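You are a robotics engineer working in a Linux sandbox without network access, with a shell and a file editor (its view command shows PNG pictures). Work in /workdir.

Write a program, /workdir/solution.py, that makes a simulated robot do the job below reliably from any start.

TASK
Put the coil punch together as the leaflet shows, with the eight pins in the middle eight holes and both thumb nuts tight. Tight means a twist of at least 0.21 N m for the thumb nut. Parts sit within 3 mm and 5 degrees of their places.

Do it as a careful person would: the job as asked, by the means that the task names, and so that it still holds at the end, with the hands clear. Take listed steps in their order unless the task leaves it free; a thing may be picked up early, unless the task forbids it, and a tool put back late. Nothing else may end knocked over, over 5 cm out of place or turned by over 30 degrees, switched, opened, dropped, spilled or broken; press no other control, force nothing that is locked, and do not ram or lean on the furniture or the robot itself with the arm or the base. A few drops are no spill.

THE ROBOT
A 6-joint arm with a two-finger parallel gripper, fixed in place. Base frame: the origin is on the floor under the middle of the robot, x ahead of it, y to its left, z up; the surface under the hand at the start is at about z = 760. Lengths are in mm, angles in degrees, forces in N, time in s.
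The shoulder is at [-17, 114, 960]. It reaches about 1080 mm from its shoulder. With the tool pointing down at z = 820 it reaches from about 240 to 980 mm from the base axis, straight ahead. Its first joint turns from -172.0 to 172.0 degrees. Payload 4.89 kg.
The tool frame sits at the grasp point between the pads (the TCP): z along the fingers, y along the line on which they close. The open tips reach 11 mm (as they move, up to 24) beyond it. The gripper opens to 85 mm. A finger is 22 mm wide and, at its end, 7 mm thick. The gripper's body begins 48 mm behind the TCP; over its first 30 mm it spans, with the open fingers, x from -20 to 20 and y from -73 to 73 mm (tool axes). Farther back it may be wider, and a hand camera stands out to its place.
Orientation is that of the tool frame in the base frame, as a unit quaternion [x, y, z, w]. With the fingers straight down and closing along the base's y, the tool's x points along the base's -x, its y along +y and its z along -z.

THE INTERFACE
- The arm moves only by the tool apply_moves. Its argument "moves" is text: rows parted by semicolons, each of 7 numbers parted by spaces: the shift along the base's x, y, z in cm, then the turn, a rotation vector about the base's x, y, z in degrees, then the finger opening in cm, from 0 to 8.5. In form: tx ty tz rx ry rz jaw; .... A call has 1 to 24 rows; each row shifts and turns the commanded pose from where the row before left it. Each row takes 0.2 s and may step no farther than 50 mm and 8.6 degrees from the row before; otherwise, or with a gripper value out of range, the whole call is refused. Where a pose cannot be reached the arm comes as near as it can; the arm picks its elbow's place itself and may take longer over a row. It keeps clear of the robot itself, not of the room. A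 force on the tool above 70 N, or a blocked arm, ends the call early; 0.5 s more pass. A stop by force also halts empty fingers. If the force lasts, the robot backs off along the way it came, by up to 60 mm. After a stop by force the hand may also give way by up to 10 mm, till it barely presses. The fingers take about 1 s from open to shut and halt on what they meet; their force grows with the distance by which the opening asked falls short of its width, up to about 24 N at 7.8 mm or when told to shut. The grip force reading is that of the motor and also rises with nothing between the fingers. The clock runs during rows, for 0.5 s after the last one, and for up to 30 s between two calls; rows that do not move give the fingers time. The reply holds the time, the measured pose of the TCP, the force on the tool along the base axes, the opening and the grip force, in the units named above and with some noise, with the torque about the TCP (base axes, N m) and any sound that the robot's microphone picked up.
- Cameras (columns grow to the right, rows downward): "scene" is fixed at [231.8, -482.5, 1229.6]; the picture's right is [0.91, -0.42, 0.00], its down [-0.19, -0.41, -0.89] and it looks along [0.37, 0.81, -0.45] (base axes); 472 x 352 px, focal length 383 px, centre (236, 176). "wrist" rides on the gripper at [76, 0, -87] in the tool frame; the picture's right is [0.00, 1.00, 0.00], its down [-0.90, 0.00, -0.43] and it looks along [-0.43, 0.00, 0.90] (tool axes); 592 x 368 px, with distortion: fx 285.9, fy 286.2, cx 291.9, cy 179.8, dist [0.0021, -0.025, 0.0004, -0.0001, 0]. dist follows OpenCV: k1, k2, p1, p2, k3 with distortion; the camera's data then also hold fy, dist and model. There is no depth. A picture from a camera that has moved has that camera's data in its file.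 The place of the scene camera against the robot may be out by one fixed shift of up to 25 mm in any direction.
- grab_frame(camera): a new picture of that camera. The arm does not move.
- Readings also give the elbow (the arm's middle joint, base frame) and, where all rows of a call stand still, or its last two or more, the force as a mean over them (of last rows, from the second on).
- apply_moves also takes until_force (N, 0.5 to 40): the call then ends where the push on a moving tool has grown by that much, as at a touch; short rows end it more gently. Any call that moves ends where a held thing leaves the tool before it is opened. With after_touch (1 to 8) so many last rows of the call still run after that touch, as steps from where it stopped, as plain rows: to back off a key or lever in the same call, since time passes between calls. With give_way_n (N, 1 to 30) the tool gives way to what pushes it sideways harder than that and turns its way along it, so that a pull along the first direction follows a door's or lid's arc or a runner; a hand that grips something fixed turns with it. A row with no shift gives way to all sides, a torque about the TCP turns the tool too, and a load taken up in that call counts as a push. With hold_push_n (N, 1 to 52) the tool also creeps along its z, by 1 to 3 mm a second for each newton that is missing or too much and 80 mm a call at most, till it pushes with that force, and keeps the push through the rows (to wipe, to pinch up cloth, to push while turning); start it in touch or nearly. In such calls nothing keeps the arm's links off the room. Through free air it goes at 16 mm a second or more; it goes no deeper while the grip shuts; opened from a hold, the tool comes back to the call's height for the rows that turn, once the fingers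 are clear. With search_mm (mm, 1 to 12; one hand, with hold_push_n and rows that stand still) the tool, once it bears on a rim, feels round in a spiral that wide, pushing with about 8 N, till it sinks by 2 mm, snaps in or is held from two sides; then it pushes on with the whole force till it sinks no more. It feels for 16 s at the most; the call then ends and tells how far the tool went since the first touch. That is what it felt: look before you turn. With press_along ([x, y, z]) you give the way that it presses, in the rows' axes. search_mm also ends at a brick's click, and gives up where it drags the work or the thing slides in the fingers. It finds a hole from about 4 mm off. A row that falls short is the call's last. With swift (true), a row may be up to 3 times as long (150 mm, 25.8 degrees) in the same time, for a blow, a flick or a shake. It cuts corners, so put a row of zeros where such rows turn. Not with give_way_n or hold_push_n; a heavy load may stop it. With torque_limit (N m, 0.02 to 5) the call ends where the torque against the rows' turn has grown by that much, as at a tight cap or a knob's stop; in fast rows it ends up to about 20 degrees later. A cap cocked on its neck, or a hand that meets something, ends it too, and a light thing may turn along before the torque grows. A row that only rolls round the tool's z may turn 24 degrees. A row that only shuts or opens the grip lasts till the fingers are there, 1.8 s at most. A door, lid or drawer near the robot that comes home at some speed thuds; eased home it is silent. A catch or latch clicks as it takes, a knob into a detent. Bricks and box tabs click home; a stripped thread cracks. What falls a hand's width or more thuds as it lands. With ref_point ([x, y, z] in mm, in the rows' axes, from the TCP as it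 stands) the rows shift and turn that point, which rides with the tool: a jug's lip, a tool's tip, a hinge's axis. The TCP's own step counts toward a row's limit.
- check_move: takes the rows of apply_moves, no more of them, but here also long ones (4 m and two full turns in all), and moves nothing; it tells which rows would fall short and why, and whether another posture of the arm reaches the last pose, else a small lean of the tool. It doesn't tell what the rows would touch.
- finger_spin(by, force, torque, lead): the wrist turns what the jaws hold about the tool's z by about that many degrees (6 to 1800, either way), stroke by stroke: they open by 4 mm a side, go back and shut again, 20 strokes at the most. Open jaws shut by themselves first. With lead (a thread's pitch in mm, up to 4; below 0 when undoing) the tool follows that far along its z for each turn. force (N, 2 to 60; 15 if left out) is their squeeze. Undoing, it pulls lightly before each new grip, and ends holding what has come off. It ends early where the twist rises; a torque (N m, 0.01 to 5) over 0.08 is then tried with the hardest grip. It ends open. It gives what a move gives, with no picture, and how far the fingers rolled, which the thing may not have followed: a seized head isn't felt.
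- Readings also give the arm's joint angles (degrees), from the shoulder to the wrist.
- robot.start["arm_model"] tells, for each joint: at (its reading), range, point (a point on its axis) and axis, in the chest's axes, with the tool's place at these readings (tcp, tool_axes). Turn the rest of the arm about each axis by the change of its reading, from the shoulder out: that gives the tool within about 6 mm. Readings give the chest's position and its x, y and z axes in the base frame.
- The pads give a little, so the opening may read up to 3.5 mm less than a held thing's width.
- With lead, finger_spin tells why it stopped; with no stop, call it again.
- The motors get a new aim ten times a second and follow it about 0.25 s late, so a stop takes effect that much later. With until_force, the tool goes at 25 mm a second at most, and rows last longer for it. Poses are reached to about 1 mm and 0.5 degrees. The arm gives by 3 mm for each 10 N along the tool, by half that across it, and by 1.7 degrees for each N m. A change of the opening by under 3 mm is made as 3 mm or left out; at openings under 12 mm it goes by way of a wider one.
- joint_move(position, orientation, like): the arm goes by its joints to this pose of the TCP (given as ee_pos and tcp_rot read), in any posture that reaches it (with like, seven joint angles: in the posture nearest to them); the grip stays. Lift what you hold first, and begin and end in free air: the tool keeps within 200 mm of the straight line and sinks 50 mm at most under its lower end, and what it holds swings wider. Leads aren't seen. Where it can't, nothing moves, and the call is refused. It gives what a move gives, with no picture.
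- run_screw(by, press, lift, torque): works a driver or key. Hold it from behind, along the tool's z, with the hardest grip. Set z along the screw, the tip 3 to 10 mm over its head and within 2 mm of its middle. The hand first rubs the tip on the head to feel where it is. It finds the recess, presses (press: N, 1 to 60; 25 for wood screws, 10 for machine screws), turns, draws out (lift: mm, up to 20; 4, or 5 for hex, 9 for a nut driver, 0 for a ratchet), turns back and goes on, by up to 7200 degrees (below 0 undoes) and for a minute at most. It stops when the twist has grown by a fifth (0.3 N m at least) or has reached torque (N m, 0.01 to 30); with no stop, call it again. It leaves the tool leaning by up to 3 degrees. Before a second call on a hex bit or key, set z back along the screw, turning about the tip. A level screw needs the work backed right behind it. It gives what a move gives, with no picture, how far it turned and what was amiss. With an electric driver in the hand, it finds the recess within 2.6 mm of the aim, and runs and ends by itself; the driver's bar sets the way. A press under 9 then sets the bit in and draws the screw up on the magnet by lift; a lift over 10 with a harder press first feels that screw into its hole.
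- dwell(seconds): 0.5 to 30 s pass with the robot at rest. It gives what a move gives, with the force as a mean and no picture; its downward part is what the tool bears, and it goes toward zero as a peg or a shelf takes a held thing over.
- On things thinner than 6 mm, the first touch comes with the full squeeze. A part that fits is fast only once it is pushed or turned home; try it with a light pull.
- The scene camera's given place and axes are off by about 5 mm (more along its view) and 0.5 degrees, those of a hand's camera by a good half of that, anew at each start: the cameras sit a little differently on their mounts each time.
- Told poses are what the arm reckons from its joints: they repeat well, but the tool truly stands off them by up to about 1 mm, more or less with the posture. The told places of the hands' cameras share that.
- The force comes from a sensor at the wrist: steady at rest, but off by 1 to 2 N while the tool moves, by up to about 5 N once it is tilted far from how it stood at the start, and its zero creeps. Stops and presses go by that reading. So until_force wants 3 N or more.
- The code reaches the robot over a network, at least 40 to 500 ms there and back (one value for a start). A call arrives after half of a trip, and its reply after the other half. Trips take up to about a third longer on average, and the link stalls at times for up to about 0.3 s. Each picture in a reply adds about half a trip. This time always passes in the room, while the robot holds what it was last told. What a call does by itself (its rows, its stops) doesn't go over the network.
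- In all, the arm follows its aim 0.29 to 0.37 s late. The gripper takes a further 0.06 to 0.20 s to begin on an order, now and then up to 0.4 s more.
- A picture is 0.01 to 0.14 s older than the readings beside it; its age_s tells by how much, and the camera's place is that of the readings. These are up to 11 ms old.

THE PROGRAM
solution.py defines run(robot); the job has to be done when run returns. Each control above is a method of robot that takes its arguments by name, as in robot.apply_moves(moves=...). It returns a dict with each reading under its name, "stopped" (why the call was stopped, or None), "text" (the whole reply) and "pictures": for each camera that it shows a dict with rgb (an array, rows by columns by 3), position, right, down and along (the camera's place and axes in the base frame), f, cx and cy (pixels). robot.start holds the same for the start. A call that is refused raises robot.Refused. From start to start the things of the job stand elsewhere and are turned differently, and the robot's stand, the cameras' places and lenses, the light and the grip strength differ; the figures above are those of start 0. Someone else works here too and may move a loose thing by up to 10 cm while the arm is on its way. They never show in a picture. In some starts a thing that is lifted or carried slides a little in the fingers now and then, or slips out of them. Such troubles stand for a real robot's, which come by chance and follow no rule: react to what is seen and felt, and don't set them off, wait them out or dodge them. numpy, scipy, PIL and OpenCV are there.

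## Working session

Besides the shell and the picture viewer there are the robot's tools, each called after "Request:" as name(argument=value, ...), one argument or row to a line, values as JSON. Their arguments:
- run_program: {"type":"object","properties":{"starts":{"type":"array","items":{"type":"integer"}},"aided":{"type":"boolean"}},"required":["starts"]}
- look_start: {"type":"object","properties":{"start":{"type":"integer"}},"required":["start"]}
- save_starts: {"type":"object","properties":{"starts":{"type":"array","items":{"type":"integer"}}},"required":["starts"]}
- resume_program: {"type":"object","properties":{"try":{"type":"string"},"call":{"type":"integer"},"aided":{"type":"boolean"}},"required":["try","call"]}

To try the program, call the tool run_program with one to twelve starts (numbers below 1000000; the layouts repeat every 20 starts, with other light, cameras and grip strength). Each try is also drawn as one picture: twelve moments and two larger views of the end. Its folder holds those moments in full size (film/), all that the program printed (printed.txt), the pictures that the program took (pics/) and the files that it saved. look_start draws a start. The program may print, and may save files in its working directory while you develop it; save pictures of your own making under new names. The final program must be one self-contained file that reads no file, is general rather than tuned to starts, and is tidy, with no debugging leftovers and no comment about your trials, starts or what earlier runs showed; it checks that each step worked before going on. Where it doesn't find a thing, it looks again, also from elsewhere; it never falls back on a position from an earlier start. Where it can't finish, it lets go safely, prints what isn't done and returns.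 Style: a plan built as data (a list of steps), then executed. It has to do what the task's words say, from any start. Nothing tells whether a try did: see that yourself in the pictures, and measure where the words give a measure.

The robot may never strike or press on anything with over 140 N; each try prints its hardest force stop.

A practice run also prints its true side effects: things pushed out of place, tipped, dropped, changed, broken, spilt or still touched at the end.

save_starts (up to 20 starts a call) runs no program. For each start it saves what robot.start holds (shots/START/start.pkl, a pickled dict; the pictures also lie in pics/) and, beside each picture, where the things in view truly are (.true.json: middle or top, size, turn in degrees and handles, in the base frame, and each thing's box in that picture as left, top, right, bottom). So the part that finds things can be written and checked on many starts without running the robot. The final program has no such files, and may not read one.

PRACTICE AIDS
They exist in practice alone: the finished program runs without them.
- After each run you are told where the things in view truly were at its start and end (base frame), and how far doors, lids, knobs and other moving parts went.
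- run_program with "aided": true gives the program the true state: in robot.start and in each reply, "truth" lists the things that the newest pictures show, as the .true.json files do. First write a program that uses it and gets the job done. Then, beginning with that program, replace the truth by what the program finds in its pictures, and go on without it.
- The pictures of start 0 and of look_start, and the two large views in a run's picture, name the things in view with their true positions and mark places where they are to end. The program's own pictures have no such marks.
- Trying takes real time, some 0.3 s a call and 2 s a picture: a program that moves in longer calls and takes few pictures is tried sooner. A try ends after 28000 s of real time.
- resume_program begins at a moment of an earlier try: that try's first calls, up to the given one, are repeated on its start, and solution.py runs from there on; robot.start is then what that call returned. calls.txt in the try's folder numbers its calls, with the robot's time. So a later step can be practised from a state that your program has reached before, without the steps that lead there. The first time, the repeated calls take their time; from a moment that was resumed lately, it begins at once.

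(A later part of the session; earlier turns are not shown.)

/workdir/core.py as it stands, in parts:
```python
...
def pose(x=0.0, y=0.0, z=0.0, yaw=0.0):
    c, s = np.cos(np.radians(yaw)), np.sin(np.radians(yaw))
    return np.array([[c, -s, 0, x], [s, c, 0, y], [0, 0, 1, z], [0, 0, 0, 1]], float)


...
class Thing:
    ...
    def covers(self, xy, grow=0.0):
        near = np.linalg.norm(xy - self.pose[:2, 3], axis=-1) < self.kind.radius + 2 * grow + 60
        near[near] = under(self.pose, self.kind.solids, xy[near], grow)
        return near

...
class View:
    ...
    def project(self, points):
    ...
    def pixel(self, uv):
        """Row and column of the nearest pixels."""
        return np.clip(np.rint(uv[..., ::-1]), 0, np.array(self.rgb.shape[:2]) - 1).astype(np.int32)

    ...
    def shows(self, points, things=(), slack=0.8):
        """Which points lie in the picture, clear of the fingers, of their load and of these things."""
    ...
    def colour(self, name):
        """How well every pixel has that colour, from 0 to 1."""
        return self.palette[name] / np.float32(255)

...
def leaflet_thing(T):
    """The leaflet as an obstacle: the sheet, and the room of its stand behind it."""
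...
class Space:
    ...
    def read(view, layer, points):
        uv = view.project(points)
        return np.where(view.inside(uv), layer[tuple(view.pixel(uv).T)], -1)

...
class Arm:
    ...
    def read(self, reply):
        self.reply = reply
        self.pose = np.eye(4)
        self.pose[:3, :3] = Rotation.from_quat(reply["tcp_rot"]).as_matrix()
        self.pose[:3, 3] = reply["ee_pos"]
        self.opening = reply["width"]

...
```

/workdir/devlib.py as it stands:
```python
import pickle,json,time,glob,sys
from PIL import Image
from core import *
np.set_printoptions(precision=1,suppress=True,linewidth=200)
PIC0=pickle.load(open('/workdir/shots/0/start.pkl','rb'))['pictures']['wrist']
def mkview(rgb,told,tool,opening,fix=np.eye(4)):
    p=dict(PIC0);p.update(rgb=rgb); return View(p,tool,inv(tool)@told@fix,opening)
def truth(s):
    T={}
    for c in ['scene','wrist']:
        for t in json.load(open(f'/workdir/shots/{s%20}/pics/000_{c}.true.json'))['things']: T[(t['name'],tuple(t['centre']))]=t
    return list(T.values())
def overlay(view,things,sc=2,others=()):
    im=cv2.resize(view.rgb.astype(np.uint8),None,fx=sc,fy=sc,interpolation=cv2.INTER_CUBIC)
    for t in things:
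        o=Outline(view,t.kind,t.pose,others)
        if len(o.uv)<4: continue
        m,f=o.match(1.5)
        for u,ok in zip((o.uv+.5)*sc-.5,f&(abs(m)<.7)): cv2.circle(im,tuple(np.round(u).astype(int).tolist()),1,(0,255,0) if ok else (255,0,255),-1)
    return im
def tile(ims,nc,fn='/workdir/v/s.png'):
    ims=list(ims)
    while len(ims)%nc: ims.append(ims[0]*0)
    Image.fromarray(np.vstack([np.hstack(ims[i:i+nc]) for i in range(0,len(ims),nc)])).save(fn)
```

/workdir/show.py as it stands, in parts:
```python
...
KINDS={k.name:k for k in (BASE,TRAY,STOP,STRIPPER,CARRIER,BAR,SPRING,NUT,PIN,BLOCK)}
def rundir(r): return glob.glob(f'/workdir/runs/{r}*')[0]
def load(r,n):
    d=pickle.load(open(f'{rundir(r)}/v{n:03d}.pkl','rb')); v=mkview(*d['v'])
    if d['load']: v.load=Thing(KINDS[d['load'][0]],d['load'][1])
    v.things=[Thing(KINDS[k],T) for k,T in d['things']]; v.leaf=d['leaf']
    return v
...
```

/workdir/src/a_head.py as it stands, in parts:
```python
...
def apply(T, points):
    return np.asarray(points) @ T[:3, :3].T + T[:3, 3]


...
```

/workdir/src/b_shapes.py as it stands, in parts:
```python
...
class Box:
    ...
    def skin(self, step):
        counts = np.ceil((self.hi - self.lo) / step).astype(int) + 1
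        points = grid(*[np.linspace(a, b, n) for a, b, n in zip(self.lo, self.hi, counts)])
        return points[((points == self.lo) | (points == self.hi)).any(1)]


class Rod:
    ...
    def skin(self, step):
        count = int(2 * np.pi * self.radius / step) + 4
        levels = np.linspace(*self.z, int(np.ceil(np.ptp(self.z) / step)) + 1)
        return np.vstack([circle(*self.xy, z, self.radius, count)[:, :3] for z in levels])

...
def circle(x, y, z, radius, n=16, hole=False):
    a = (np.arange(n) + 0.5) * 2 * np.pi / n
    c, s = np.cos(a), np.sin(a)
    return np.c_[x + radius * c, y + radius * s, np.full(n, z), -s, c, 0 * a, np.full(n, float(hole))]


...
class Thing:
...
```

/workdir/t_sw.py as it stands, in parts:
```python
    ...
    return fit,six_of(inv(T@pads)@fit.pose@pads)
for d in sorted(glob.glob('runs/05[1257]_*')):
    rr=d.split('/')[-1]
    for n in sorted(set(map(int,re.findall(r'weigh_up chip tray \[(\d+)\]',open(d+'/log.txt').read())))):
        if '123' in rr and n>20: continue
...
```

```bash
cd /workdir && ./lg 058_start123 | cut -c1-170 | tail -n +121 | head -40; cat show.py; OMP_NUM_THREADS=1 python show.py 058_start123 1 3 None 1o 2o 3o 12o 43o 46o
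```

```text
[335] fit seek_on_guide chip tray [47, 48, 49] d [0.57 0.17 0.34 0.34 -0.43 0.05] at [566. 176. 764.7] 127.1 sup 0.55/418
[335] fit seek_on_guide chip tray [47, 48, 49] d [0.44 -4.13 -2.47 0.76 -0.28 0.24] at [575.8 183.2 764.7] 127.29 sup 0.92/430
[335] fit seek_on_guide chip tray [47, 48, 49] d [0.45 -0.26 -0.04 0.53 -0.28 0.25] at [575.9 183.3 764.4] 127.3 sup 0.91/431
[335] fit seek_on_guide chip tray [47, 48, 49] d [0.42 3.43 1.98 2.63 -0.28 0.29] at [576. 183.4 763.6] 127.35 sup 0.88/430
[335] fit seek_on_guide chip tray [47, 48, 49] d [0.59 -0.83 -0.8 0.55 -0.41 0.16] at [586.8 191.7 763.7] 127.21 sup 0.47/466
[335] fit seek_on_guide chip tray [47, 48, 49] d [0.58 1.43 -1.46 1.97 -0.33 0.24] at [592.5 196. 763.1] 127.3 sup 0.38/482
[335] fit seek_on_guide chip tray [47, 48, 49] d [0.59 0.25 -1.29 1.17 -0.38 0.03] at [599.8 201.6 763.3] 127.08 sup 0.32/504
[335] == 1 chip tray into the slot t=767 cpu=186
[339] fit measure chip tray [50] d [-0.23 0.48 0.37 -0. -0. 0.05] at [575.6 182.6 765.] 127.35 sup 0.77/140
[339] take chip tray w 13 tilt 4 tool tilt 4
[343] settle [0.19 -0.21 0.06] [0.17 0.24 -0.01]
[344] move 11 {6} OK z 38.0 F [-0.6 -0.3 -0.9] M [0.02 -0.08 0.03] w 29.7
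[345] move 4 {4} OK z 34.0 F [-0.3 -0.4 0.1] M [0.04 -0.05 0.02] w 29.7
[348] move 17 {10} OK z 43.0 F [-0.3 -0.8 -0.5] M [0.13 -0.06 0.01] w 14.0
[349] move 8 {4} STOP row 8: F z 43.9 F [0.4 0. -1.] M [0.08 -0.1 -0.03] w 14.0
[350] move 4 {3} STOP row 4: F z 41.1 F [-0.3 -0.4 -0.3] M [0.09 -0.04 0.] w 14.0
[353] fit leave chip tray [51] d [-0.18 0.6 -0.18 0.11 -0.02 -0.03] at [518.1 138.9 767.2] 127.02 sup 0.83/30
[353] == 2 paper stop on the dowels t=803 cpu=187
[357] fit measure paper stop [52] d [0.39 -0.02 -0.5 -0. 0. -0.29] at [372.5 75.1 759.5] -3.72 sup 0.95/99
[357] take paper stop w 20 tilt 0 tool tilt 0
[362] settle [-0.3 0.23 -0.26] [-0.08 -0.08 0.09]
[363] move 11 {6} OK z 33.2 F [-0.7 -0.1 -0.6] M [0.02 -0.08 0.03] w 31.8
[364] move 4 {4} OK z 28.9 F [-0.2 -0.6 -0.2] M [0.09 -0.03 0.02] w 31.8
[366] move 6 {25} OK z 59.4 F [-0.7 -0.4 -1.] M [0.06 -0.09 0.] w 19.9
[370] fit weigh_up paper stop [53] d [-0.05 -0.04 0.71 0.1 -0.29 -0.1] at [492.7 109.4 909.] 126.94 sup 0.85/68
[370] fit measure punch base [53] d [0.69 0.22 0.11 0. -0. 0.05] at [508.4 132.4 759.4] 127.1 sup 0.84/322
[382] settle [0.08 -0.24 0.15] [0.15 0.21 0.16]
[383] move 9 {5} OK z 77.7 F [0. -1.2 -0.7] M [0.1 0.01 0.03] w 19.9
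[384] move 2 {5} OK z 73.4 F [0. -0.3 -0.7] M [0.01 -0.02 0.01] w 19.9
[385] move 5 {3} STOP row 2: F z 72.4 F [-0.4 -0.7 -0.8] M [0.03 -0.03 0.02] w 19.9
[386] move 0 {'hold_push_n': 5, 'search_mm': 2} STOP row 3: it sank and bears again, or is held from two sides z 69.2 F [0. 0.1 0.1] M [0.05 0.02 0.01] w 19.9
[387] move 5 {3} STOP row 3: F z 69.2 F [-0.3 -0.3 0.1] M [0.06 0. 0.01] w 19.9
[390] fit leave paper stop [54] d [-0.73 1.31 -0.56 0.05 -0.2 0.27] at [571.1 100.5 798.9] 127.37 sup 0.97/93
[391] move 5 {30} OK z 173.1 F [-0.5 -0.4 -0.7] M [0.05 -0.06 0.] w 31.8
[392] move 1 {30} OK z 209.9 F [0.2 -0.2 -0.5] M [0.04 0.04 0.02] w 31.8
[392] END
from devlib import *
KINDS={k.name:k for k in (BASE,TRAY,STOP,STRIPPER,CARRIER,BAR,SPRING,NUT,PIN,BLOCK)}
def rundir(r): return glob.glob(f'/workdir/runs/{r}*')[0]
def load(r,n):
    d=pickle.load(open(f'{rundir(r)}/v{n:03d}.pkl','rb')); v=mkview(*d['v'])
    if d['load']: v.load=Thing(KINDS[d['load'][0]],d['load'][1])
    v.things=[Thing(KINDS[k],T) for k,T in d['things']]; v.leaf=d['leaf']
    return v
if __name__=='__main__':
    r=sys.argv[1]; sc=float(sys.argv[2]); nc=int(sys.argv[3]); crop=eval(sys.argv[4]) or (0,592,0,368); ims=[]
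    for a in sys.argv[5:]:
        v=load(r,int(a.rstrip('o')))
        if a.endswith('o'):
            im=overlay(v,[],sc); 
            for t in v.things:
                w=copy(v); own=v.load and np.allclose(t.pose,v.load.pose)
                if own: w.load=None
                o=Outline(w,t.kind,t.pose,[x for x in v.things if x is not t and not(own)])
                for u in (o.uv+.5)*sc-.5: cv2.circle(im,tuple(np.round(u).astype(int).tolist()),1,(255,0,255),-1)
        else: im=overlay(v,[],sc)
        im=im[int(crop[2]*sc):int(crop[3]*sc),int(crop[0]*sc):int(crop[1]*sc)].copy(); cv2.putText(im,a,(4,16),0,.5,(255,0,0),2); ims.append(im)
    tile(ims,nc)
```

View /workdir/v/s.png

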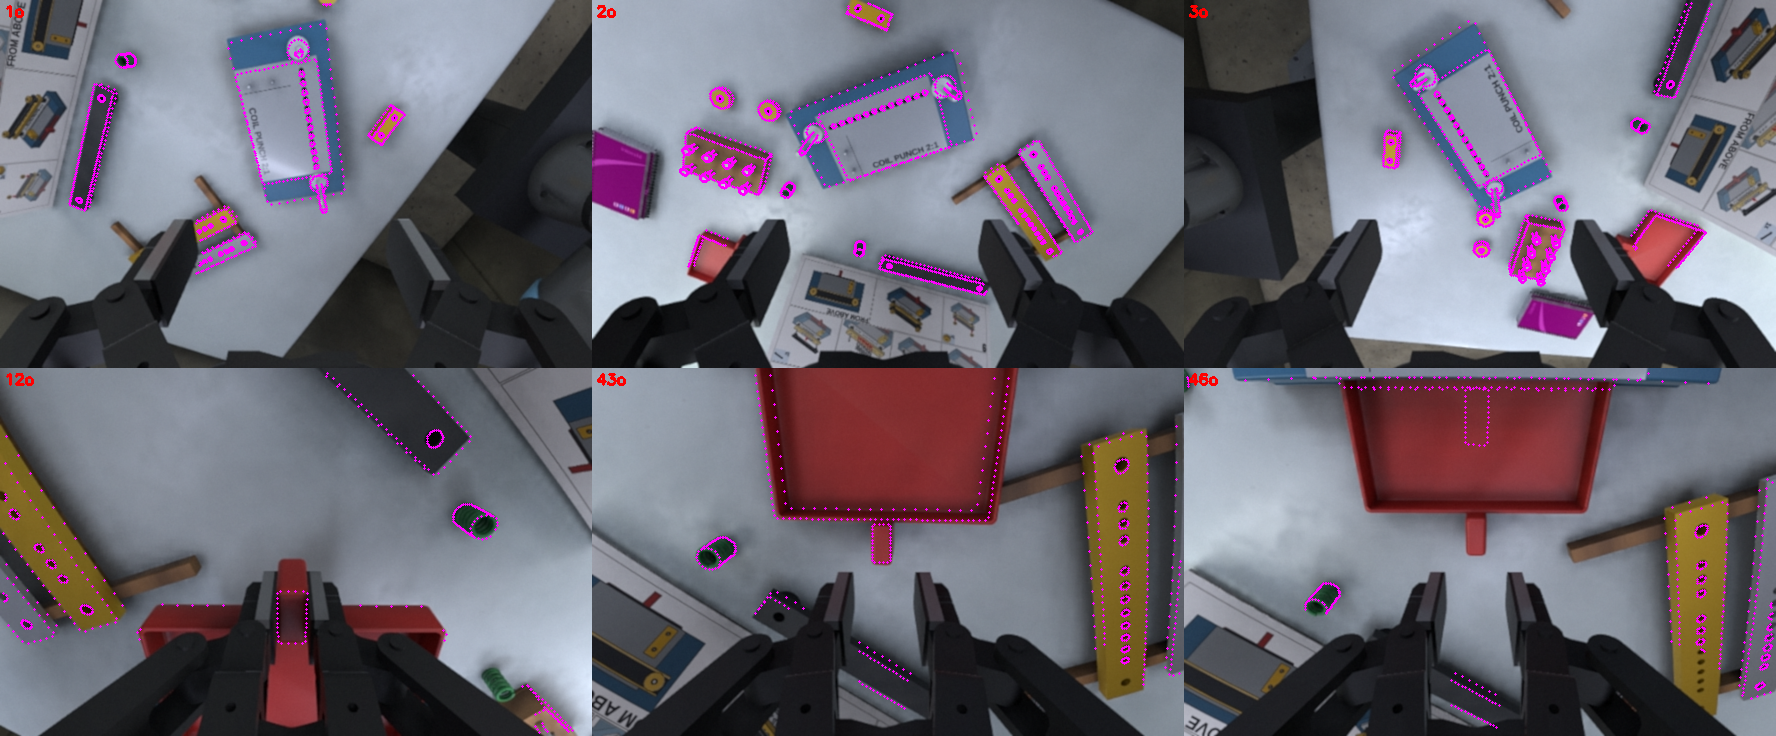

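```bash
cd /workdir && cat src/f_bench.py && cat src/d1_find.py
```

```text
# ---------------------------------------------------------------- the bench

STOCK = {BASE: 1, TRAY: 1, BLOCK: 1, CARRIER: 1, STRIPPER: 1, BAR: 1, STOP: 1, NUT: 2, SPRING: 2}


class Bench:
    """What is known of the table: the leaflet, the things of the job, bare cloth and foreign things."""

    def __init__(self, leaflet):
        self.leaflet, self.things = leaflet, []
        self.bare, self.foreign = np.zeros((0, 2)), np.zeros((0, 2))

    def all_of(self, *kinds):
        return [thing for thing in self.things if thing.kind in kinds]

    @property
    def base(self):
        return self.all_of(BASE)[0]

    def loose(self, *kinds):
        return [thing for thing in self.all_of(*kinds) if thing not in self.base.riders]

    def others(self, thing):
        """The things that may hide a part of this one."""
        return [other for other in self.things * (thing.kind is not STUD)
                if other is not thing and apart(other.pose, thing.pose) < other.kind.radius + thing.kind.radius + 80]

    def add(self, thing):
        self.things.append(thing)
        if thing.kind is BLOCK:
            thing.riders = [Thing(PIN, thing.pose @ pose(x, y, 4)) for x, y in NESTS]
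            self.things += thing.riders

    def empty_nests(self):
        block = self.all_of(BLOCK)[0]
        nests = [block.pose @ pose(x, y, 4) for x, y in NESTS]
        return [nest for nest in nests if all(apart(nest, pin.pose) > 10 for pin in block.riders)]

    def detach(self, thing):
        for other in self.things:
            other.riders = [rider for rider in other.riders if rider is not thing]

    def take_stock(self, chart):
        """Adds the things that are still missing, and tells whether all are there now."""
        for kind, count in STOCK.items():
            missing = count - len(self.all_of(kind))
            for thing in chart.find(kind, self.things, missing) if missing else ():
                self.add(thing)
        return all(len(self.all_of(kind)) == count for kind, count in STOCK.items())

    def note_floor(self, chart):
        bare, foreign, seen = chart.floor(self.things)
        if len(seen):
            fresh = cKDTree(seen)
            self.bare, self.foreign = (np.vstack([old[fresh.query(old)[0] > 3], new])
                                       for old, new in ((self.bare, bare), (self.foreign, foreign)))

    def obstacles(self, without=()):
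        points = [thing.skin for thing in self.things + [self.leaflet] if thing not in without]
        points += [np.c_[self.foreign, np.full(len(self.foreign), TABLE + z)] for z in (4, 12, 20)]
        return cKDTree(np.vstack(points), balanced_tree=False)

    def room(self, things):
        """A function that tells how far points are from these things, from foreign ones and from the cloth's edge."""
        low, high, cell = self.bare.min(0) - 60, self.bare.max(0) + 60, 4.0
        shape = tuple(((high - low) / cell).astype(int) + 1)

        def cells(points):
            return tuple(np.moveaxis(np.clip(np.rint((points[..., :2] - low) / cell), 0, np.array(shape) - 1), -1, 0)
                         .astype(int))

        free = np.zeros(shape, bool)
        free[cells(self.bare)] = True
        free = ndimage.binary_closing(free, iterations=5)
        for points in [self.foreign, self.leaflet.skin] + [thing.skin for thing in things]:
            free[cells(points)] = False
        distance = cell * ndimage.distance_transform_edt(free)
        return lambda points: distance[cells(points)]


def gap(obstacles, points, poses, most=30.0):
    """How near these points of the tool's frame come to an obstacle, at any of the poses."""
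    moved = np.vstack([apply(T, points) for T in poses])
    return min(most, obstacles.query(moved, distance_upper_bound=most)[0].min())


def headroom(obstacles, points):
    """How far these points are above the obstacles right under them."""
    low = points[points[:, 2] < points[:, 2].min() + 130]
    near = obstacles.data[obstacles.query_ball_point(low.mean(0), 220)]
    pairs = cKDTree(low[:, :2]).sparse_distance_matrix(cKDTree(near[:, :2]), 3.6, output_type="ndarray")
    return (low[pairs["i"], 2] - near[pairs["j"], 2]).min(initial=30)


# ---------------------------------------------------------------- room for the tray

FRONT = pose(y=-133)        # where the tray stands, in the base's frame, before it is slid in
CORRIDOR = Kind("way of the tray", [Box(both(74), (-190, -70), (0, 1)), Box(both(26), (-220, -190), (0, 1))])
SLEDGE = Kind("underside of the base", [Box(both(125), both(65), (0, 1))])
DRAG_RADIUS = 105.0         # how far from its middle the friction under the base acts


def dragged(T, post, shift):
    """The poses through which the base goes while one of its posts is pulled along."""
    poses, count = [T], int(np.ceil(np.linalg.norm(shift) / 15))
    step = np.asarray(shift) / count
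    for _ in range(count):
        T = poses[-1]
        x, y, _ = lever = T[:3, :3] @ (post, ROW, 0)
        swing = np.degrees((x * step[1] - y * step[0]) / (DRAG_RADIUS ** 2 + lever @ lever))
        poses.append(pose(*T[:3, 3] + lever + step, yaw_of(T) + swing) @ pose(-post, -ROW))
    return poses


def drag_plans(start, room):
    """Series of pulls on the base that leave room before its slot, as (cost, pulls, poses passed)."""
    rim = SLEDGE.footprint[(abs(SLEDGE.footprint[:, :2]) > (117, 57)).any(1)]
    least = np.minimum(room(apply(start, rim)) - 4, 20)
    plans = [(0.0, [], [start])]
    for wanted in (12, 28, 28):
        yield sorted((plan for plan in plans if room(apply(plan[2][-1], CORRIDOR.footprint)).min() >= wanted),
                     key=lambda plan: plan[0])
        longer = []
        for cost, pulls, passed in plans:
            for post, heading in grid(POSTS, np.arange(0, 360, 30)):
                for length in (30, 60, 100, 150):
                    shift = pose(yaw=heading)[:3, 0] * length
                    poses = dragged(passed[-1], post, shift)
                    if any((room(apply(T, rim)) < least).any() for T in poses):
                        break
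                    longer.append((cost + length, pulls + [(post, shift)], passed + poses))
        plans = longer


# ---------------------------------------------------------------- grips

@dataclass(eq=False)
class Grip:
    tool: np.ndarray        # the tool's pose in the part's frame
    width: float
    opening: float          # before taking and after letting go
    cost: float


def grips(width, tips, spots=((0, 0),), yaws=(0, 180), leans=(0,), room=12.0, cost=0.0, cants=(0,), lying=SAME):
    """Grips with the fingertips at that height, for a part that lies so. At yaw 0 the fingers close along y.

    A lean turns the hand about that line; a cant tilts the line itself.
    """
    found = []
    for (x, y), yaw, lean, cant in product(spots, yaws, leans, cants):
        height = tips + 5 + 11 * np.sin(np.radians(abs(lean))) + (width + room) / 2 * np.sin(np.radians(abs(cant)))
        tool = pose(x, y, height, yaw) @ DOWN @ turn(x=cant) @ turn(y=lean) @ pose(z=5 - fingertip(width))
        found.append(Grip(inv(lying) @ tool, width, width + room, cost + abs(lean) / 5 + abs(cant)))
    return found


def edge_grips(kind, thickness, height):
    """Grips by the faces of a slab that stands on either long edge; its middle is at that height of the part."""
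    return [grip for T in (kind.tipped(roll=90), kind.tipped(roll=-90))
            for grip in grips(thickness, 15, [apply(T, (x, 0, height))[:2] for x, _ in MIDDLE], cants=(0, *CANTS),
                              lying=T)]


def turns(yaws, reversible=None):
    flips = [SAME] + ([nudged(SAME, (0, 0, 0, 180, 0, 0), reversible.middle)] if reversible else [])
    return [flip @ pose(yaw=yaw) for flip in flips for yaw in yaws]


ROUND = tuple(range(0, 360, 20))
LEANS = (0, -15, 15, -30, 30, -45, 45, -60, 60)
CANTS = (-10, 10, -20, 20)
HANDLE, MIDDLE, ASIDE = [(0, -72.5)], [(0, 0), (-20, 0), (20, 0)], [(0, 0), (0, -9), (0, 9)]
ALONG = MIDDLE + [(x, 0) for x in (-45, 45, -70, 70)]

# For each part: the turns that leave it the same, and the grips to fit it with.
TURNS = {TRAY: [SAME], STOP: turns((0, 180), STOP), STRIPPER: [SAME], CARRIER: [SAME], BAR: turns((0, 180)),
         SPRING: turns(ROUND, SPRING), NUT: turns(ROUND), PIN: turns(ROUND)}
GRIPS = {TRAY: grips(13, 9, HANDLE, (-90,), room=16) + grips(13, 9, HANDLE, (90,), room=16, cost=15),
         STOP: grips(20, 5, yaws=(90, -90)),
         STRIPPER: grips(34, -1) + grips(34, 1.2, cost=10), CARRIER: grips(34, 1.2),
         BAR: grips(28, 8, [(25, 0)], (180,)) + grips(28, 8, [(-25, 0)], (0,)) + grips(28, 8, cost=10),
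         SPRING: grips(18, 13, yaws=ROUND[::2]), NUT: grips(30, 3, yaws=ROUND[::2]),
         PIN: grips(11, 42.5, [(3, 0)], (180,)) + grips(11, 42.5, [(3, 0)], (0,), cost=5)}

# How a small part lies on its side, and the leaning grips with which it can be stood up from there.
LYING = {PIN: PIN.tipped(86.5), SPRING: SPRING.tipped(90), STOP: STOP.tipped(90), NUT: NUT.tipped(90)}
RIGHTING = {PIN: grips(11, 0.5, [(17.5, 0)], (180,), (-15, -20), room=9, lying=LYING[PIN]),
            SPRING: grips(17, 1, [(2, 0)], (180,), (-30,), lying=LYING[SPRING]),
            STOP: grips(56, 1, [(4, 0)], (180,), (-30,), lying=LYING[STOP]),
            NUT: grips(30, 3, [(5, 0)], (180,), (-30,), lying=LYING[NUT])}

# The grips that merely move a part.
MOVING_GRIPS = {
    TRAY: grips(13, 9, HANDLE, (90, -90), LEANS, room=16)
    + grips(3, 7, [(73, 0), (-73, 0), (73, 35), (-73, 35), (73, -35), (-73, -35)], (90, -90), LEANS, 18, 8)
    + grips(3, 7, [(0, 55), (50, 55), (-50, 55), (45, -55), (-45, -55)], (0, 180), LEANS, 18, 8),
    STOP: grips(20, 5, yaws=(90, -90), leans=LEANS) + grips(56, 5, leans=LEANS, cost=6) + RIGHTING[STOP]
    + grips(56, 5, [(-6, 0), (6, 0)], cost=9) + grips(56, 5, [(-6, 0), (6, 0)], cost=9, lying=LYING[STOP])
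    + grips(20, 8, [(0, 0), (0, -18), (0, 18)], (90, -90), LEANS[:5], cost=6, lying=LYING[STOP]),
    STRIPPER: grips(34, 1.2, MIDDLE, leans=LEANS) + grips(34, -7, MIDDLE, leans=LEANS, cants=CANTS)
    + grips(34, 1.2, ALONG[3:], leans=LEANS[:5], cost=15),
    CARRIER: grips(34, 1.2, MIDDLE, leans=LEANS) + grips(34, -3, MIDDLE, leans=LEANS, cants=CANTS)
    + grips(34, 1.2, ALONG[3:], leans=LEANS[:5], cost=15) + edge_grips(CARRIER, 12, 6),
    BAR: grips(28, 8, MIDDLE, leans=LEANS) + grips(28, 2, MIDDLE, leans=LEANS, cants=CANTS)
    + grips(28, 8, ALONG[3:], leans=LEANS[:5], cost=15) + edge_grips(BAR, 10, 16),
    SPRING: grips(18, 7, yaws=(0,), leans=LEANS) + grips(18, 7, [(-7, 0), (7, 0)], (0,), cost=9) + RIGHTING[SPRING]
    + grips(17, 2, leans=LEANS[:5], room=9, lying=LYING[SPRING])
    + grips(25, 2, ASIDE, (90, -90), room=9, cost=5, lying=LYING[SPRING]),
    NUT: grips(30, 3, yaws=(0,), leans=LEANS) + RIGHTING[NUT] + grips(30, 5, leans=LEANS[:5], lying=LYING[NUT])
    + grips(30, 1, [(-2, 0)], (180,), (-30,), lying=NUT.tipped(180)) + grips(30, 2, yaws=(0,), lying=NUT.tipped(180)),
    PIN: RIGHTING[PIN] + grips(11, 0.5, [(17.5, 0), (25, 0)], room=8, cost=4, lying=LYING[PIN])
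    + grips(6, 0.5, [(0, 0), (-15, 0), (-25, 0)], room=8, cost=8, lying=LYING[PIN])
    + grips(51, 0.3, ASIDE, (90, -90), room=10, cost=15, lying=LYING[PIN])
    + grips(11, -5, [(19, 0)], leans=LEANS[3:], room=9, lying=LYING[PIN])
    + grips(6, -6, [(0, 0), (-16, 0)], leans=LEANS[3:], room=9, cost=4, lying=LYING[PIN])}
POST_GRIPS = grips(8, 57, room=24)
RAKING_GRIPS = grips(0, 0, yaws=ROUND, leans=(0, 25, 45), room=0)


def squared_up(kind, T):
    """A fitted pose, made exact where the thing rests flat on the table or the deck. Round things have x downward."""
    if kind.is_round:
        T = T @ pose(yaw=np.degrees(np.arctan2(-T[2, 1], -T[2, 0])))
    restings = [SAME, LYING.get(kind, SAME), NUT.tipped(180) if kind is NUT else SAME]
    ground, resting = min(((T @ same @ inv(resting), resting) for resting in restings for same in TURNS[kind]),
                          key=lambda pair: round(tilt_of(pair[0])))
    if tilt_of(ground) > (2.5 if kind.is_long else 4.5 if kind is TRAY else 9):
        return T
    x, y, z = ground[:3, 3]
    level = min(np.add(TABLE, (*kind.rests, DECK)), key=lambda level: abs(level - z))
    return pose(x, y, level if abs(level - z) < 3.5 else z, yaw_of(ground)) @ resting


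# ---------------------------------------------------------------- finding things

def bores(radius):
    return [Rod(x, 0, radius, (0, 1)) for x in (*HOLES, *POSTS)]


class Map:
    """Pictures laid out on a level plane, over a window of the table."""
    CELL = 2.0

    def __init__(self, views, low, high, leaflet):
        self.views, self.low, self.leaflet = views, np.array(low, float), leaflet
        axes = [np.arange(a, b, self.CELL) for a, b in zip(low, high)]
        self.xy = grid(*axes).reshape(len(axes[0]), len(axes[1]), 2)

    @cached_property
    def weights(self):
        """How much each view counts in each cell: most where it looks straight down."""
        coarse = self.xy[::4, ::4]
        points = np.c_[coarse.reshape(-1, 2), np.full(coarse[..., 0].size, TABLE + 14)]
        out = []
        for view in self.views:
            rays = points - view.eye
            seen = view.shows(points, slack=4) & ~behind_leaflet(self.leaflet, view.eye, points)
            weight = seen * (rays[:, 2] ** 2 / (rays ** 2).sum(1)) ** 6 * (300 / rays[:, 2]) ** 2
            weight = weight.reshape(coarse.shape[:2]).astype(np.float32)
            weight = cv2.blur(cv2.erode(weight, np.ones((3, 3))), (2, 2))
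            out.append(np.kron(weight, np.ones((4, 4), np.float32))[:len(self.xy), :self.xy.shape[1]])
        return out

    def layers(self, colour, height):
        """For each view that adds to the map: its weights, and the colour on the plane at that height."""
        points = np.dstack([self.xy, np.full(self.xy.shape[:2], TABLE + height)])
        for view, weight in zip(self.views, self.weights):
            if weight.any():
                window = ndimage.find_objects((weight > 0).astype(np.uint8))[0]
                layer = np.zeros_like(weight)
                layer[window] = sample(view.colour(colour), view.project(points[window]))
                yield weight, layer

    def blend(self, colour, height):
        total = sum(weight * layer for weight, layer in self.layers(colour, height))
        return np.float32(total / (sum(self.weights) + 1e-9))

    def floor(self, things):
        """The points of bare table, and those with something on them that is none of these things."""
        xy = self.xy[::2, ::2].reshape(-1, 2)
        points = np.c_[xy, np.full(len(xy), TABLE + 2)]
        votes = np.zeros((len(xy), 3))
        for view, weight in zip(self.views, self.weights):
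            weight = weight[::2, ::2].ravel()
            cells = np.flatnonzero(weight > 0)
            cells = cells[view.shows(points[cells], things, slack=5)]
            pixels = tuple(view.pixel(view.project(points[cells])).T)
            marked = np.maximum(view.colour("vivid"), view.colour("black"))[pixels]
            votes[cells] += weight[cells, None] * np.c_[view.colour("white")[pixels], marked, np.ones(len(cells))]
        for thing in things:
            votes[thing.covers(xy, 8)] = (1, 0, 1) if thing.pose[2, 3] < TABLE + 3 else 0
        bare, foreign = (votes[:, :2] > 0.5 * votes[:, 2:]).T
        foreign = ndimage.binary_opening(foreign.reshape(self.xy[::2, ::2].shape[:2]), np.ones((2, 2))).ravel()
        return xy[bare], xy[foreign], xy[votes[:, 2] > 0]

    def stencil(self, kind, yaw):
        """Adds up the colour where the kind has it, and takes off what lies around."""
        offsets = span(kind.radius + 14, self.CELL)
        xy, T = grid(offsets, offsets).reshape(len(offsets), -1, 2), pose(yaw=yaw)
        on = under(T, kind.solids, xy)
        off = under(T, kind.solids, xy, 13) & ~under(T, kind.solids, xy, 5)
        if kind.bare:
            on, off = on & ~under(T, kind.bare, xy), off | under(T, kind.bare, xy, -3)
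        if kind.colour == "hole":
            on = under(T, bores(3), xy)
            off = under(T, [Box(both(112), both(14), (0, 1))], xy) & ~under(T, bores(5.5), xy)
        return np.float32(on / on.sum() - off / off.sum())

    def candidates(self, kind, taken, count):
        """The likeliest poses of a kind, away from the things already known."""
        layer = self.blend(kind.colour, kind.rests[0] + kind.level)
        for thing in taken:
            layer[thing.covers(self.xy, 4)] = 0
        yaws = np.arange(*kind.yaws) if not kind.is_round else kind.yaws
        best, heading = np.full(layer.shape, -1, np.float32), np.zeros(layer.shape)
        for yaw in yaws:
            score = cv2.filter2D(layer, -1, self.stencil(kind, yaw), borderType=cv2.BORDER_CONSTANT)
            heading[score > best] = yaw
            best = np.maximum(best, score)
        for _ in range(count):
            cell = np.unravel_index(best.argmax(), best.shape)
            if best[cell] < 0.25:
                return
            yield pose(*self.xy[cell], TABLE, heading[cell]), float(best[cell])
            best[np.linalg.norm(self.xy - self.xy[cell], axis=-1) < 25] = 0

    def best_views(self, kind, T):
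        points = apply(T, kind.skin[::7])
        merit = [view.shows(points, slack=2).mean() ** 3 / np.linalg.norm(view.eye - T[:3, 3]) ** 3
                 for view in self.views]
        return [self.views[i] for i in np.argsort(merit)[::-1][:2] if merit[i] > 0.4 * max(merit)]

    def find(self, kind, taken=(), count=1, like=None):
        """Up to `count` things of a kind, each confirmed by its edges. They carry what the thing `like` carries."""
        found = []
        for T, score in self.candidates(kind, taken, count + 2):
            views = self.best_views(kind, T)
            flips = (0, 180) if kind in (STRIPPER, CARRIER, BASE) else (0,)
            guesses = [T @ pose(z=rest, yaw=flip) for rest in kind.rests for flip in flips] if views else []
            fits = [measure(views, kind, guess, 10, 5, like.riders_at(guess) if like else (), 2) for guess in guesses]
            fit = max(fits, key=lambda f: f.support, default=None)
            if fit and fit.good(0.45):
                fit.pose[2, 3] = TABLE + min(kind.rests, key=lambda rest: abs(TABLE + rest - fit.pose[2, 3]))
                found.append((fit.support * score, Thing(kind, fit.pose)))
        things = []
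        for _, thing in sorted(found, key=lambda entry: -entry[0]):
            if len(things) < count and all(apart(thing.pose, other.pose) > kind.radius for other in things):
                things.append(thing)
        return things


def behind_leaflet(leaflet, eye, points, margin=12):
    """Which points the leaflet hides from the eye, or has right behind them."""
    back = inv(leaflet.pose @ turn(x=90 - SHEET_LEAN))
    eye, points = apply(back, eye), apply(back, points)
    share = eye[2] / (eye[2] - points[:, 2] + 1e-9)
    x, y, _ = (eye + (points - eye) * share[:, None]).T
    return ((share > 0) & (share < 1.02) & (abs(x) < SHEET_SIZE[0] / 2 + margin)
            & (y > 0) & (y < SHEET_SIZE[1] + margin))
```

```bash
cd /workdir && cat > t_fl.py <<'E'
from show import *
import sys
ims=[]
for spec in sys.argv[1:]:
    rr,n=spec.split(':')
    i,d=pickle.load(open(f'{rundir(rr)}/s{int(n):04d}.pkl','rb'))
    im=np.zeros((900,800,3),np.uint8)
    def P(p): return (int(p[0]-250),int(700-p[1]))
    for p in d['bare']: cv2.circle(im,P(p),1,(90,90,90),-1)
    for p in d['foreign']: cv2.circle(im,P(p),2,(255,0,0),-1)
    for k,T,_ in d['things']:
        t=Thing(KINDS[k],T)
        for p in t.skin[::3]: cv2.circle(im,P(p),1,(0,200,255),-1)
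        if k=='punch base':
            for p in apply(T,CORRIDOR.footprint): cv2.circle(im,P(p),0,(0,255,0),-1)
    ims.append(im)
tile(ims,len(ims))
E
ls runs/058_start123/s*.pkl; OMP_NUM_THREADS=1 python t_fl.py 058_start123:35 058_start123:104; grep -n "vivid\|\"white\"\|\"black\"" src/c_view.py src/a_head.py src/b_shapes.py; sed -n '/^class View/,/def shows/p' src/c_view.py
```

```text
runs/058_start123/s0035.pkl
runs/058_start123/s0104.pkl
runs/058_start123/s0153.pkl
runs/058_start123/s0202.pkl
runs/058_start123/s0250.pkl
runs/058_start123/s0335.pkl
runs/058_start123/s0353.pkl
runs/058_start123/s0392.pkl
src/c_view.py:91:        vivid = ramp(saturation, 0.22, 0.4) * ramp(value * saturation, 0.04, 0.09)
src/c_view.py:94:            return vivid * ramp(abs(wrap(hue - middle)), half + 3, half - 3)
src/c_view.py:101:                  "blue": near(205, 22), "vivid": vivid * ramp(saturation, 0.35, 0.45),
src/c_view.py:102:                  "dark": ramp(value / around, 0.75, 0.45) * (1 - vivid),
src/c_view.py:105:                  "white": ramp(value, 0.45, 0.6) * ramp(saturation, 0.25, 0.15), "black": ramp(value, 0.35, 0.25)}
src/b_shapes.py:112:    colour: str = "white"
class View:
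    """A picture of the hand camera. `mount` is the camera's pose in the tool's frame."""

    def __init__(self, picture, tool, mount, opening):
        self.rgb = np.asarray(picture["rgb"], np.float32)
        self.tool, self.pose, self.opening = tool, tool @ mount, opening
        self.load = None        # what the fingers hold
        self.focal = np.array([picture["f"], picture.get("fy", picture["f"])])
        self.centre = np.array([picture["cx"], picture["cy"]])
        self.dist = np.array(picture.get("dist", np.zeros(5)), float)

    @property
    def eye(self):
        return self.pose[:3, 3]

    def project(self, points):
        q = (points - self.eye) @ self.pose[:3, :3]
        depth = np.maximum(q[..., 2], 1e-3)
        x, y = np.clip(q[..., 0] / depth, -1.4, 1.4), np.clip(q[..., 1] / depth, -1.0, 1.0)
        k1, k2, p1, p2, k3 = self.dist
        r = x * x + y * y
        gain = 1 + r * (k1 + r * (k2 + r * k3))
        bent = np.stack([x * gain + 2 * p1 * x * y + p2 * (r + 2 * x * x),
                         y * gain + p1 * (r + 2 * y * y) + 2 * p2 * x * y], -1)
        return bent * self.focal + self.centre

    def inside(self, uv, margin=3):
        return ((uv > margin) & (uv < np.array(self.rgb.shape[1::-1]) - 1 - margin)).all(-1)

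    def pixel(self, uv):
        """Row and column of the nearest pixels."""
        return np.clip(np.rint(uv[..., ::-1]), 0, np.array(self.rgb.shape[:2]) - 1).astype(np.int32)

    def rays(self, uv):
        lens = np.array([[self.focal[0], 0, self.centre[0]], [0, self.focal[1], self.centre[1]], [0, 0, 1]])
        flat = cv2.undistortPoints(np.asarray(uv, float).reshape(-1, 1, 2), lens, self.dist)[:, 0]
        return np.c_[flat, np.ones(len(flat))] @ self.pose[:3, :3].T

    def shows(self, points, things=(), slack=0.8):
```

View /workdir/v/s.png

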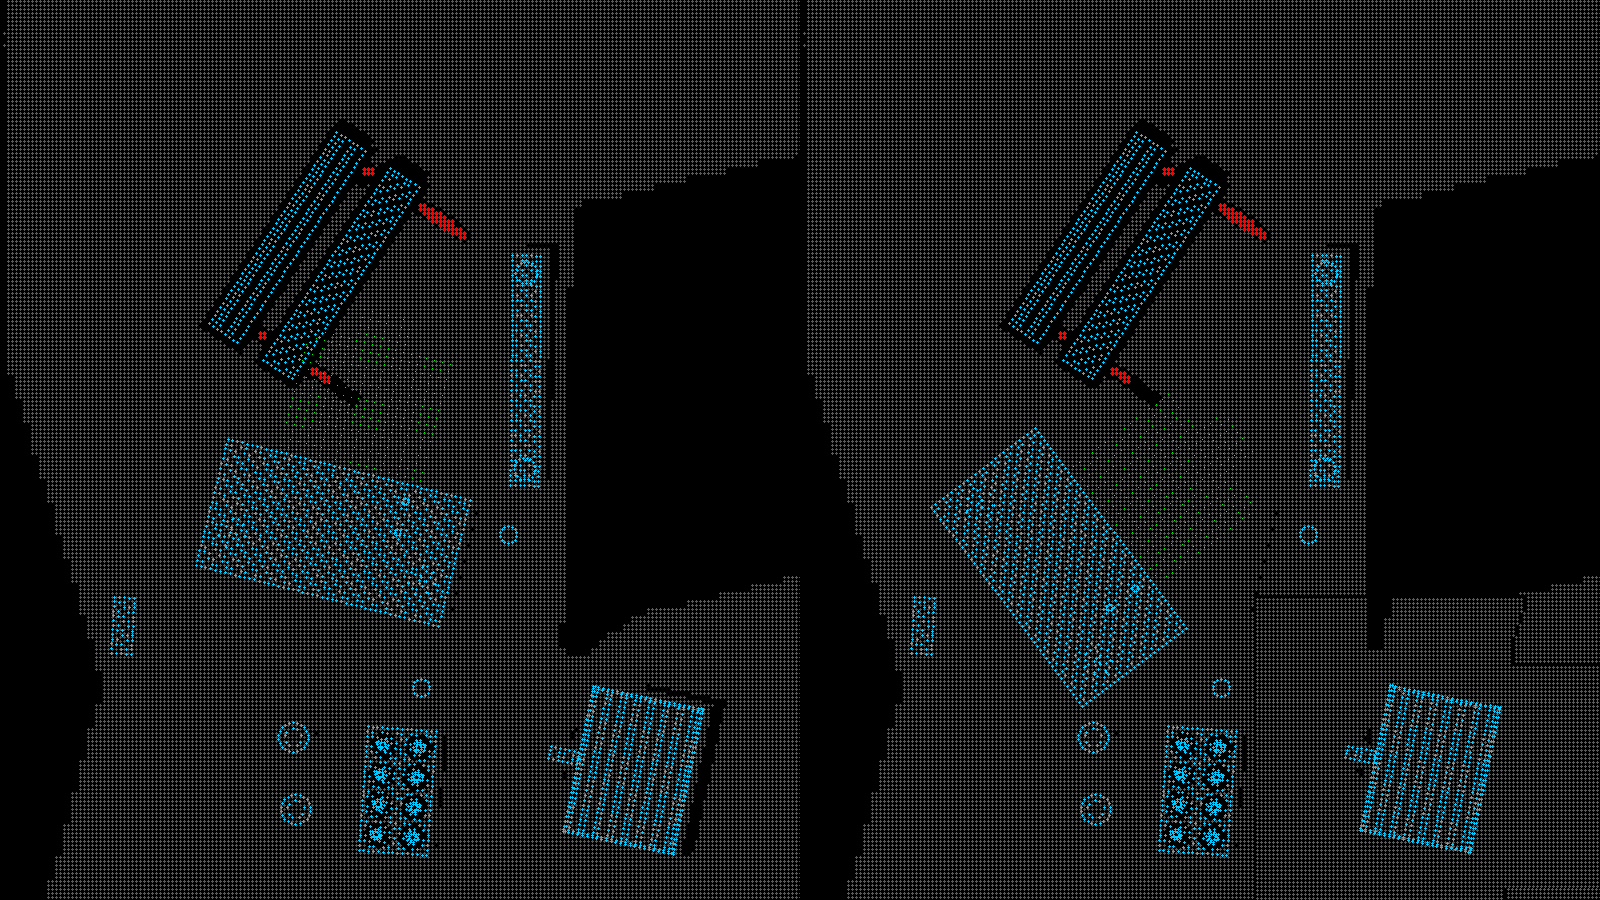

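```bash
cd /workdir && sed -n 78,112p src/c_view.py; grep -n "vivid" src/*.py | cut -c1-150; cat devlib.py | head -40; ls runs | tail -50 | tr '\n' ' '
```

```text
    def balanced(self):
        """The picture with the cloth on the table made white."""
        pixels = self.rgb[::4, ::4].reshape(-1, 3) + 1
        bright, pale = pixels.max(1), pixels.min(1) / pixels.max(1)
        cloth = (pale > 0.75) & (bright < 250) & (bright > 0.6 * np.percentile(bright, 90))
        white = np.median(pixels[cloth], 0) if cloth.sum() > 100 else np.full(3, np.percentile(bright, 90))
        return cv2.GaussianBlur(self.rgb, (0, 0), 0.6) / white.astype(np.float32)

    @cached_property
    def palette(self):
        """For each colour, how well every pixel has it, from 0 to 255."""
        hue, saturation, value = cv2.split(cv2.cvtColor(self.balanced(), cv2.COLOR_RGB2HSV))
        vivid = ramp(saturation, 0.22, 0.4) * ramp(value * saturation, 0.04, 0.09)

        def near(middle, half):
            return vivid * ramp(abs(wrap(hue - middle)), half + 3, half - 3)

        around = cv2.morphologyEx(value, cv2.MORPH_CLOSE, np.ones((41, 41), np.uint8)) + 0.02
        close_by = cv2.morphologyEx(value, cv2.MORPH_CLOSE, np.ones((15, 15), np.uint8)) + 0.02
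        size = int(17 * self.focal[0] / (self.eye[2] - TABLE - 20)) | 1
        beside = cv2.morphologyEx(value, cv2.MORPH_OPEN, cv2.getStructuringElement(cv2.MORPH_ELLIPSE, (size, size)))
        shares = {"red": near(0, 14), "brown": near(25, 10), "yellow": near(52, 16), "green": near(130, 35),
                  "blue": near(205, 22), "vivid": vivid * ramp(saturation, 0.35, 0.45),
                  "dark": ramp(value / around, 0.75, 0.45) * (1 - vivid),
                  "hole": ramp(value / close_by, 0.85, 0.55) * ramp(close_by, 0.4, 0.55),
                  "steel": ramp(value - beside, 0.04, 0.16) * ramp(saturation, 0.3, 0.15) * ramp(value, 0.4, 0.6),
                  "white": ramp(value, 0.45, 0.6) * ramp(saturation, 0.25, 0.15), "black": ramp(value, 0.35, 0.25)}
        return {name: np.uint8(255 * share + 0.5) for name, share in shares.items()}

    def colour(self, name):
        """How well every pixel has that colour, from 0 to 1."""
        return self.palette[name] / np.float32(255)

    @cached_property
src/c_view.py:91:        vivid = ramp(saturation, 0.22, 0.4) * ramp(value * saturation, 0.04, 0.09)
src/c_view.py:94:            return vivid * ramp(abs(wrap(hue - middle)), half + 3, half - 3)
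src/c_view.py:101:                  "blue": near(205, 22), "vivid": vivid * ramp(saturation, 0.35, 0.45),
src/c_view.py:102:                  "dark": ramp(value / around, 0.75, 0.45) * (1 - vivid),
src/d1_find.py:55:            marked = np.maximum(view.colour("vivid"), view.colour("black"))[pixels]
import pickle,json,time,glob,sys
from PIL import Image
from core import *
np.set_printoptions(precision=1,suppress=True,linewidth=200)
PIC0=pickle.load(open('/workdir/shots/0/start.pkl','rb'))['pictures']['wrist']
def mkview(rgb,told,tool,opening,fix=np.eye(4)):
    p=dict(PIC0);p.update(rgb=rgb); return View(p,tool,inv(tool)@told@fix,opening)
def truth(s):
    T={}
    for c in ['scene','wrist']:
        for t in json.load(open(f'/workdir/shots/{s%20}/pics/000_{c}.true.json'))['things']: T[(t['name'],tuple(t['centre']))]=t
    return list(T.values())
def overlay(view,things,sc=2,others=()):
    im=cv2.resize(view.rgb.astype(np.uint8),None,fx=sc,fy=sc,interpolation=cv2.INTER_CUBIC)
    for t in things:
        o=Outline(view,t.kind,t.pose,others)
        if len(o.uv)<4: continue
        m,f=o.match(1.5)
        for u,ok in zip((o.uv+.5)*sc-.5,f&(abs(m)<.7)): cv2.circle(im,tuple(np.round(u).astype(int).tolist()),1,(0,255,0) if ok else (255,0,255),-1)
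    return im
def tile(ims,nc,fn='/workdir/v/s.png'):
    ims=list(ims)
    while len(ims)%nc: ims.append(ims[0]*0)
    Image.fromarray(np.vstack([np.hstack(ims[i:i+nc]) for i in range(0,len(ims),nc)])).save(fn)
049_start72 050_start72 051_start80 051_start81 051_start82 051_start83 051_start84 051_start85 051_start86 051_start87 051_start88 051_start89 051_start90 051_start91 052_start100 052_start101 052_start102 052_start103 052_start92 052_start93 052_start94 052_start95 052_start96 052_start97 052_start98 052_start99 053_start98 054_start98 055_start104 055_start105 055_start106 055_start107 055_start108 055_start109 055_start110 055_start111 055_start112 055_start113 056_start105 057_start114 057_start115 057_start116 057_start117 057_start118 057_start119 057_start120 057_start121 057_start122 057_start123 058_start123 
```

```bash
cd /workdir && cat > t_bat.py <<'E'
from show import *
import re
def floor(self, things, names, thr):
    xy = self.xy[::2, ::2].reshape(-1, 2)
    points = np.c_[xy, np.full(len(xy), TABLE + 2)]
    votes = np.zeros((len(xy), 2+len(names)))
    for view, weight in zip(self.views, self.weights):
        weight = weight[::2, ::2].ravel()
        cells = np.flatnonzero(weight > 0)
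        cells = cells[view.shows(points[cells], things, slack=5)]
        pixels = tuple(view.pixel(view.project(points[cells])).T)
        ms=[np.max([view.colour(c)[pixels] for c in ns],0) for ns in names]
        votes[cells] += weight[cells, None] * np.c_[(np.ones(len(cells)),view.colour("white")[pixels],*ms)]
    for thing in things:
        votes[thing.covers(xy, 8)] = (1, 1)+(0,)*len(names) if thing.pose[2, 3] < TABLE + 3 else 0
    op=lambda m:xy[ndimage.binary_opening(m.reshape(self.xy[::2, ::2].shape[:2]), np.ones((2, 2))).ravel()]
    return [op(votes[:,2+i]>t*votes[:,0]) for i,t in enumerate(thr)]
ims=[]
for d in sorted(glob.glob('runs/05[1257]_*')):
    rr=d.split('/')[-1]
    f=sorted(glob.glob(d+'/s*.pkl'))[1]; i,st=pickle.load(open(f,'rb'))
    first=min(int(x) for x in re.findall(r'fit calibrate punch base \[(\d+)\]',open(d+'/log.txt').read()))
    views=[load(rr,n) for n in range(1,first)]
    for v in views: v.pose=v.tool@st['mount']
    things=[Thing(KINDS[k],T) for k,T,_ in st['things']]; leaf=leaflet_thing(st['leaf'])
    mid=(725, leaf.pose[1, 3] - 185); half=(475,665)
    ch=Map(views,np.subtract(mid,half),np.add(mid,half),leaf)
    outs=floor(ch,things,[('vivid','black'),('vivid','black','brown'),('vivid','black','brown')],[.5,.5,.3])
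    C=[t for t in things if t.kind is CARRIER][0].pose; S=[t for t in things if t.kind is STRIPPER][0].pose
    sgn=-np.sign((inv(C)@S)[1,3])
    row=[]
    for o in outs:
        q=apply(inv(C),np.c_[o,np.full(len(o),TABLE)]); q[:,1]*=sgn
        near=(abs(q[:,0])<125)&(q[:,1]>20)&(q[:,1]<100)
        row.append('%s n=%d other=%d'%([int(q[near&(q[:,0]*s>0),1].max(initial=0)) for s in (-1,1)],near.sum(),(~near).sum()))
    print(rr[4:],' | '.join(row),flush=True)
E
OMP_NUM_THREADS=1 python t_bat.py
```

```text
start80 [44, 42] n=10 other=1722 | [44, 42] n=13 other=1730 | [44, 42] n=16 other=2318
start81 [84, 85] n=70 other=4259 | [88, 85] n=94 other=4264 | [88, 85] n=98 other=4717
start82 [41, 0] n=18 other=3511 | [41, 41] n=34 other=3518 | [42, 41] n=36 other=4563
start83 [81, 49] n=49 other=2256 | [84, 84] n=88 other=2263 | [84, 84] n=102 other=2471
start84 [43, 43] n=22 other=3726 | [43, 43] n=30 other=3735 | [43, 43] n=33 other=4853
start85 [42, 41] n=26 other=3574 | [42, 41] n=34 other=3578 | [42, 41] n=40 other=4473
start86 [42, 0] n=15 other=4596 | [42, 39] n=23 other=4604 | [42, 39] n=24 other=6334
start87 [42, 42] n=22 other=2290 | [42, 42] n=31 other=2308 | [42, 42] n=31 other=2570
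start88 [85, 84] n=57 other=3536 | [85, 85] n=103 other=3542 | [85, 85] n=109 other=4014
start89 [87, 84] n=52 other=3951 | [87, 84] n=74 other=3955 | [90, 90] n=88 other=4939
start90 [0, 0] n=0 other=4517 | [0, 0] n=0 other=4545 | [0, 0] n=0 other=5767
start91 [84, 80] n=68 other=1002 | [84, 84] n=83 other=1008 | [84, 85] n=95 other=1094
start100 [42, 0] n=4 other=1724 | [42, 0] n=4 other=1730 | [42, 0] n=4 other=2278
start101 [87, 84] n=65 other=3995 | [87, 88] n=91 other=4012 | [87, 88] n=102 other=4545
start102 [42, 0] n=17 other=3664 | [42, 42] n=32 other=3667 | [42, 42] n=37 other=4527
start103 [82, 82] n=71 other=1966 | [82, 82] n=87 other=1972 | [82, 85] n=99 other=2093
start92 [87, 84] n=78 other=2723 | [91, 84] n=107 other=2728 | [91, 84] n=124 other=2942
start93 [42, 42] n=10 other=4008 | [42, 42] n=13 other=4013 | [43, 42] n=15 other=4822
start94 [42, 0] n=16 other=4107 | [42, 40] n=28 other=4110 | [42, 40] n=28 other=4794
start95 [88, 84] n=72 other=3414 | [88, 84] n=102 other=3419 | [88, 88] n=126 other=4321
start96 [39, 0] n=9 other=3664 | [39, 40] n=17 other=3671 | [39, 40] n=21 other=4110
start97 [40, 0] n=11 other=4278 | [40, 38] n=17 other=4284 | [40, 38] n=18 other=4970
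start98 [42, 0] n=14 other=1897 | [42, 41] n=21 other=1903 | [42, 41] n=28 other=1998
start99 [41, 41] n=24 other=2242 | [41, 41] n=36 other=2248 | [41, 41] n=36 other=2907
start104 [40, 40] n=18 other=3757 | [40, 40] n=24 other=3758 | [40, 40] n=24 other=4825
start105 [43, 0] n=20 other=3916 | [43, 42] n=34 other=3916 | [43, 42] n=39 other=4496
start106 [45, 46] n=26 other=3438 | [45, 46] n=38 other=3442 | [45, 46] n=42 other=4675
start107 [43, 0] n=16 other=2649 | [43, 42] n=27 other=2651 | [43, 42] n=33 other=2998
start108 [83, 78] n=55 other=3382 | [87, 86] n=110 other=3384 | [87, 86] n=116 other=3673
start109 [87, 87] n=67 other=4420 | [91, 89] n=87 other=4431 | [93, 89] n=95 other=5495
start110 [0, 0] n=0 other=6157 | [0, 0] n=0 other=6160 | [0, 0] n=0 other=6860
start111 [86, 84] n=84 other=1028 | [86, 84] n=100 other=1032 | [86, 87] n=102 other=1142
start112 [91, 75] n=76 other=2681 | [91, 88] n=115 other=2690 | [91, 88] n=124 other=3021
start113 [41, 0] n=4 other=3034 | [41, 42] n=11 other=3036 | [41, 42] n=11 other=3958
start114 [41, 0] n=6 other=5436 | [41, 40] n=14 other=5441 | [41, 40] n=14 other=5956
start115 [84, 85] n=76 other=3691 | [88, 85] n=99 other=3696 | [88, 85] n=102 other=4457
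start116 [43, 0] n=8 other=3014 | [43, 39] n=18 other=3019 | [43, 39] n=21 other=3625
start117 [43, 0] n=13 other=4216 | [43, 40] n=21 other=4221 | [43, 41] n=23 other=5000
start118 [41, 0] n=17 other=1953 | [41, 40] n=26 other=1958 | [41, 41] n=31 other=2034
start119 [40, 41] n=16 other=1818 | [40, 41] n=30 other=1824 | [40, 41] n=32 other=2410
start120 [43, 0] n=4 other=1649 | [43, 0] n=4 other=1649 | [43, 0] n=4 other=2195
start121 [82, 83] n=49 other=3999 | [86, 83] n=83 other=4007 | [86, 83] n=90 other=4523
start122 [43, 0] n=19 other=4611 | [43, 40] n=32 other=4619 | [43, 42] n=34 other=5562
start123 [82, 48] n=48 other=1921 | [82, 82] n=90 other=1927 | [85, 82] n=96 other=2072
```

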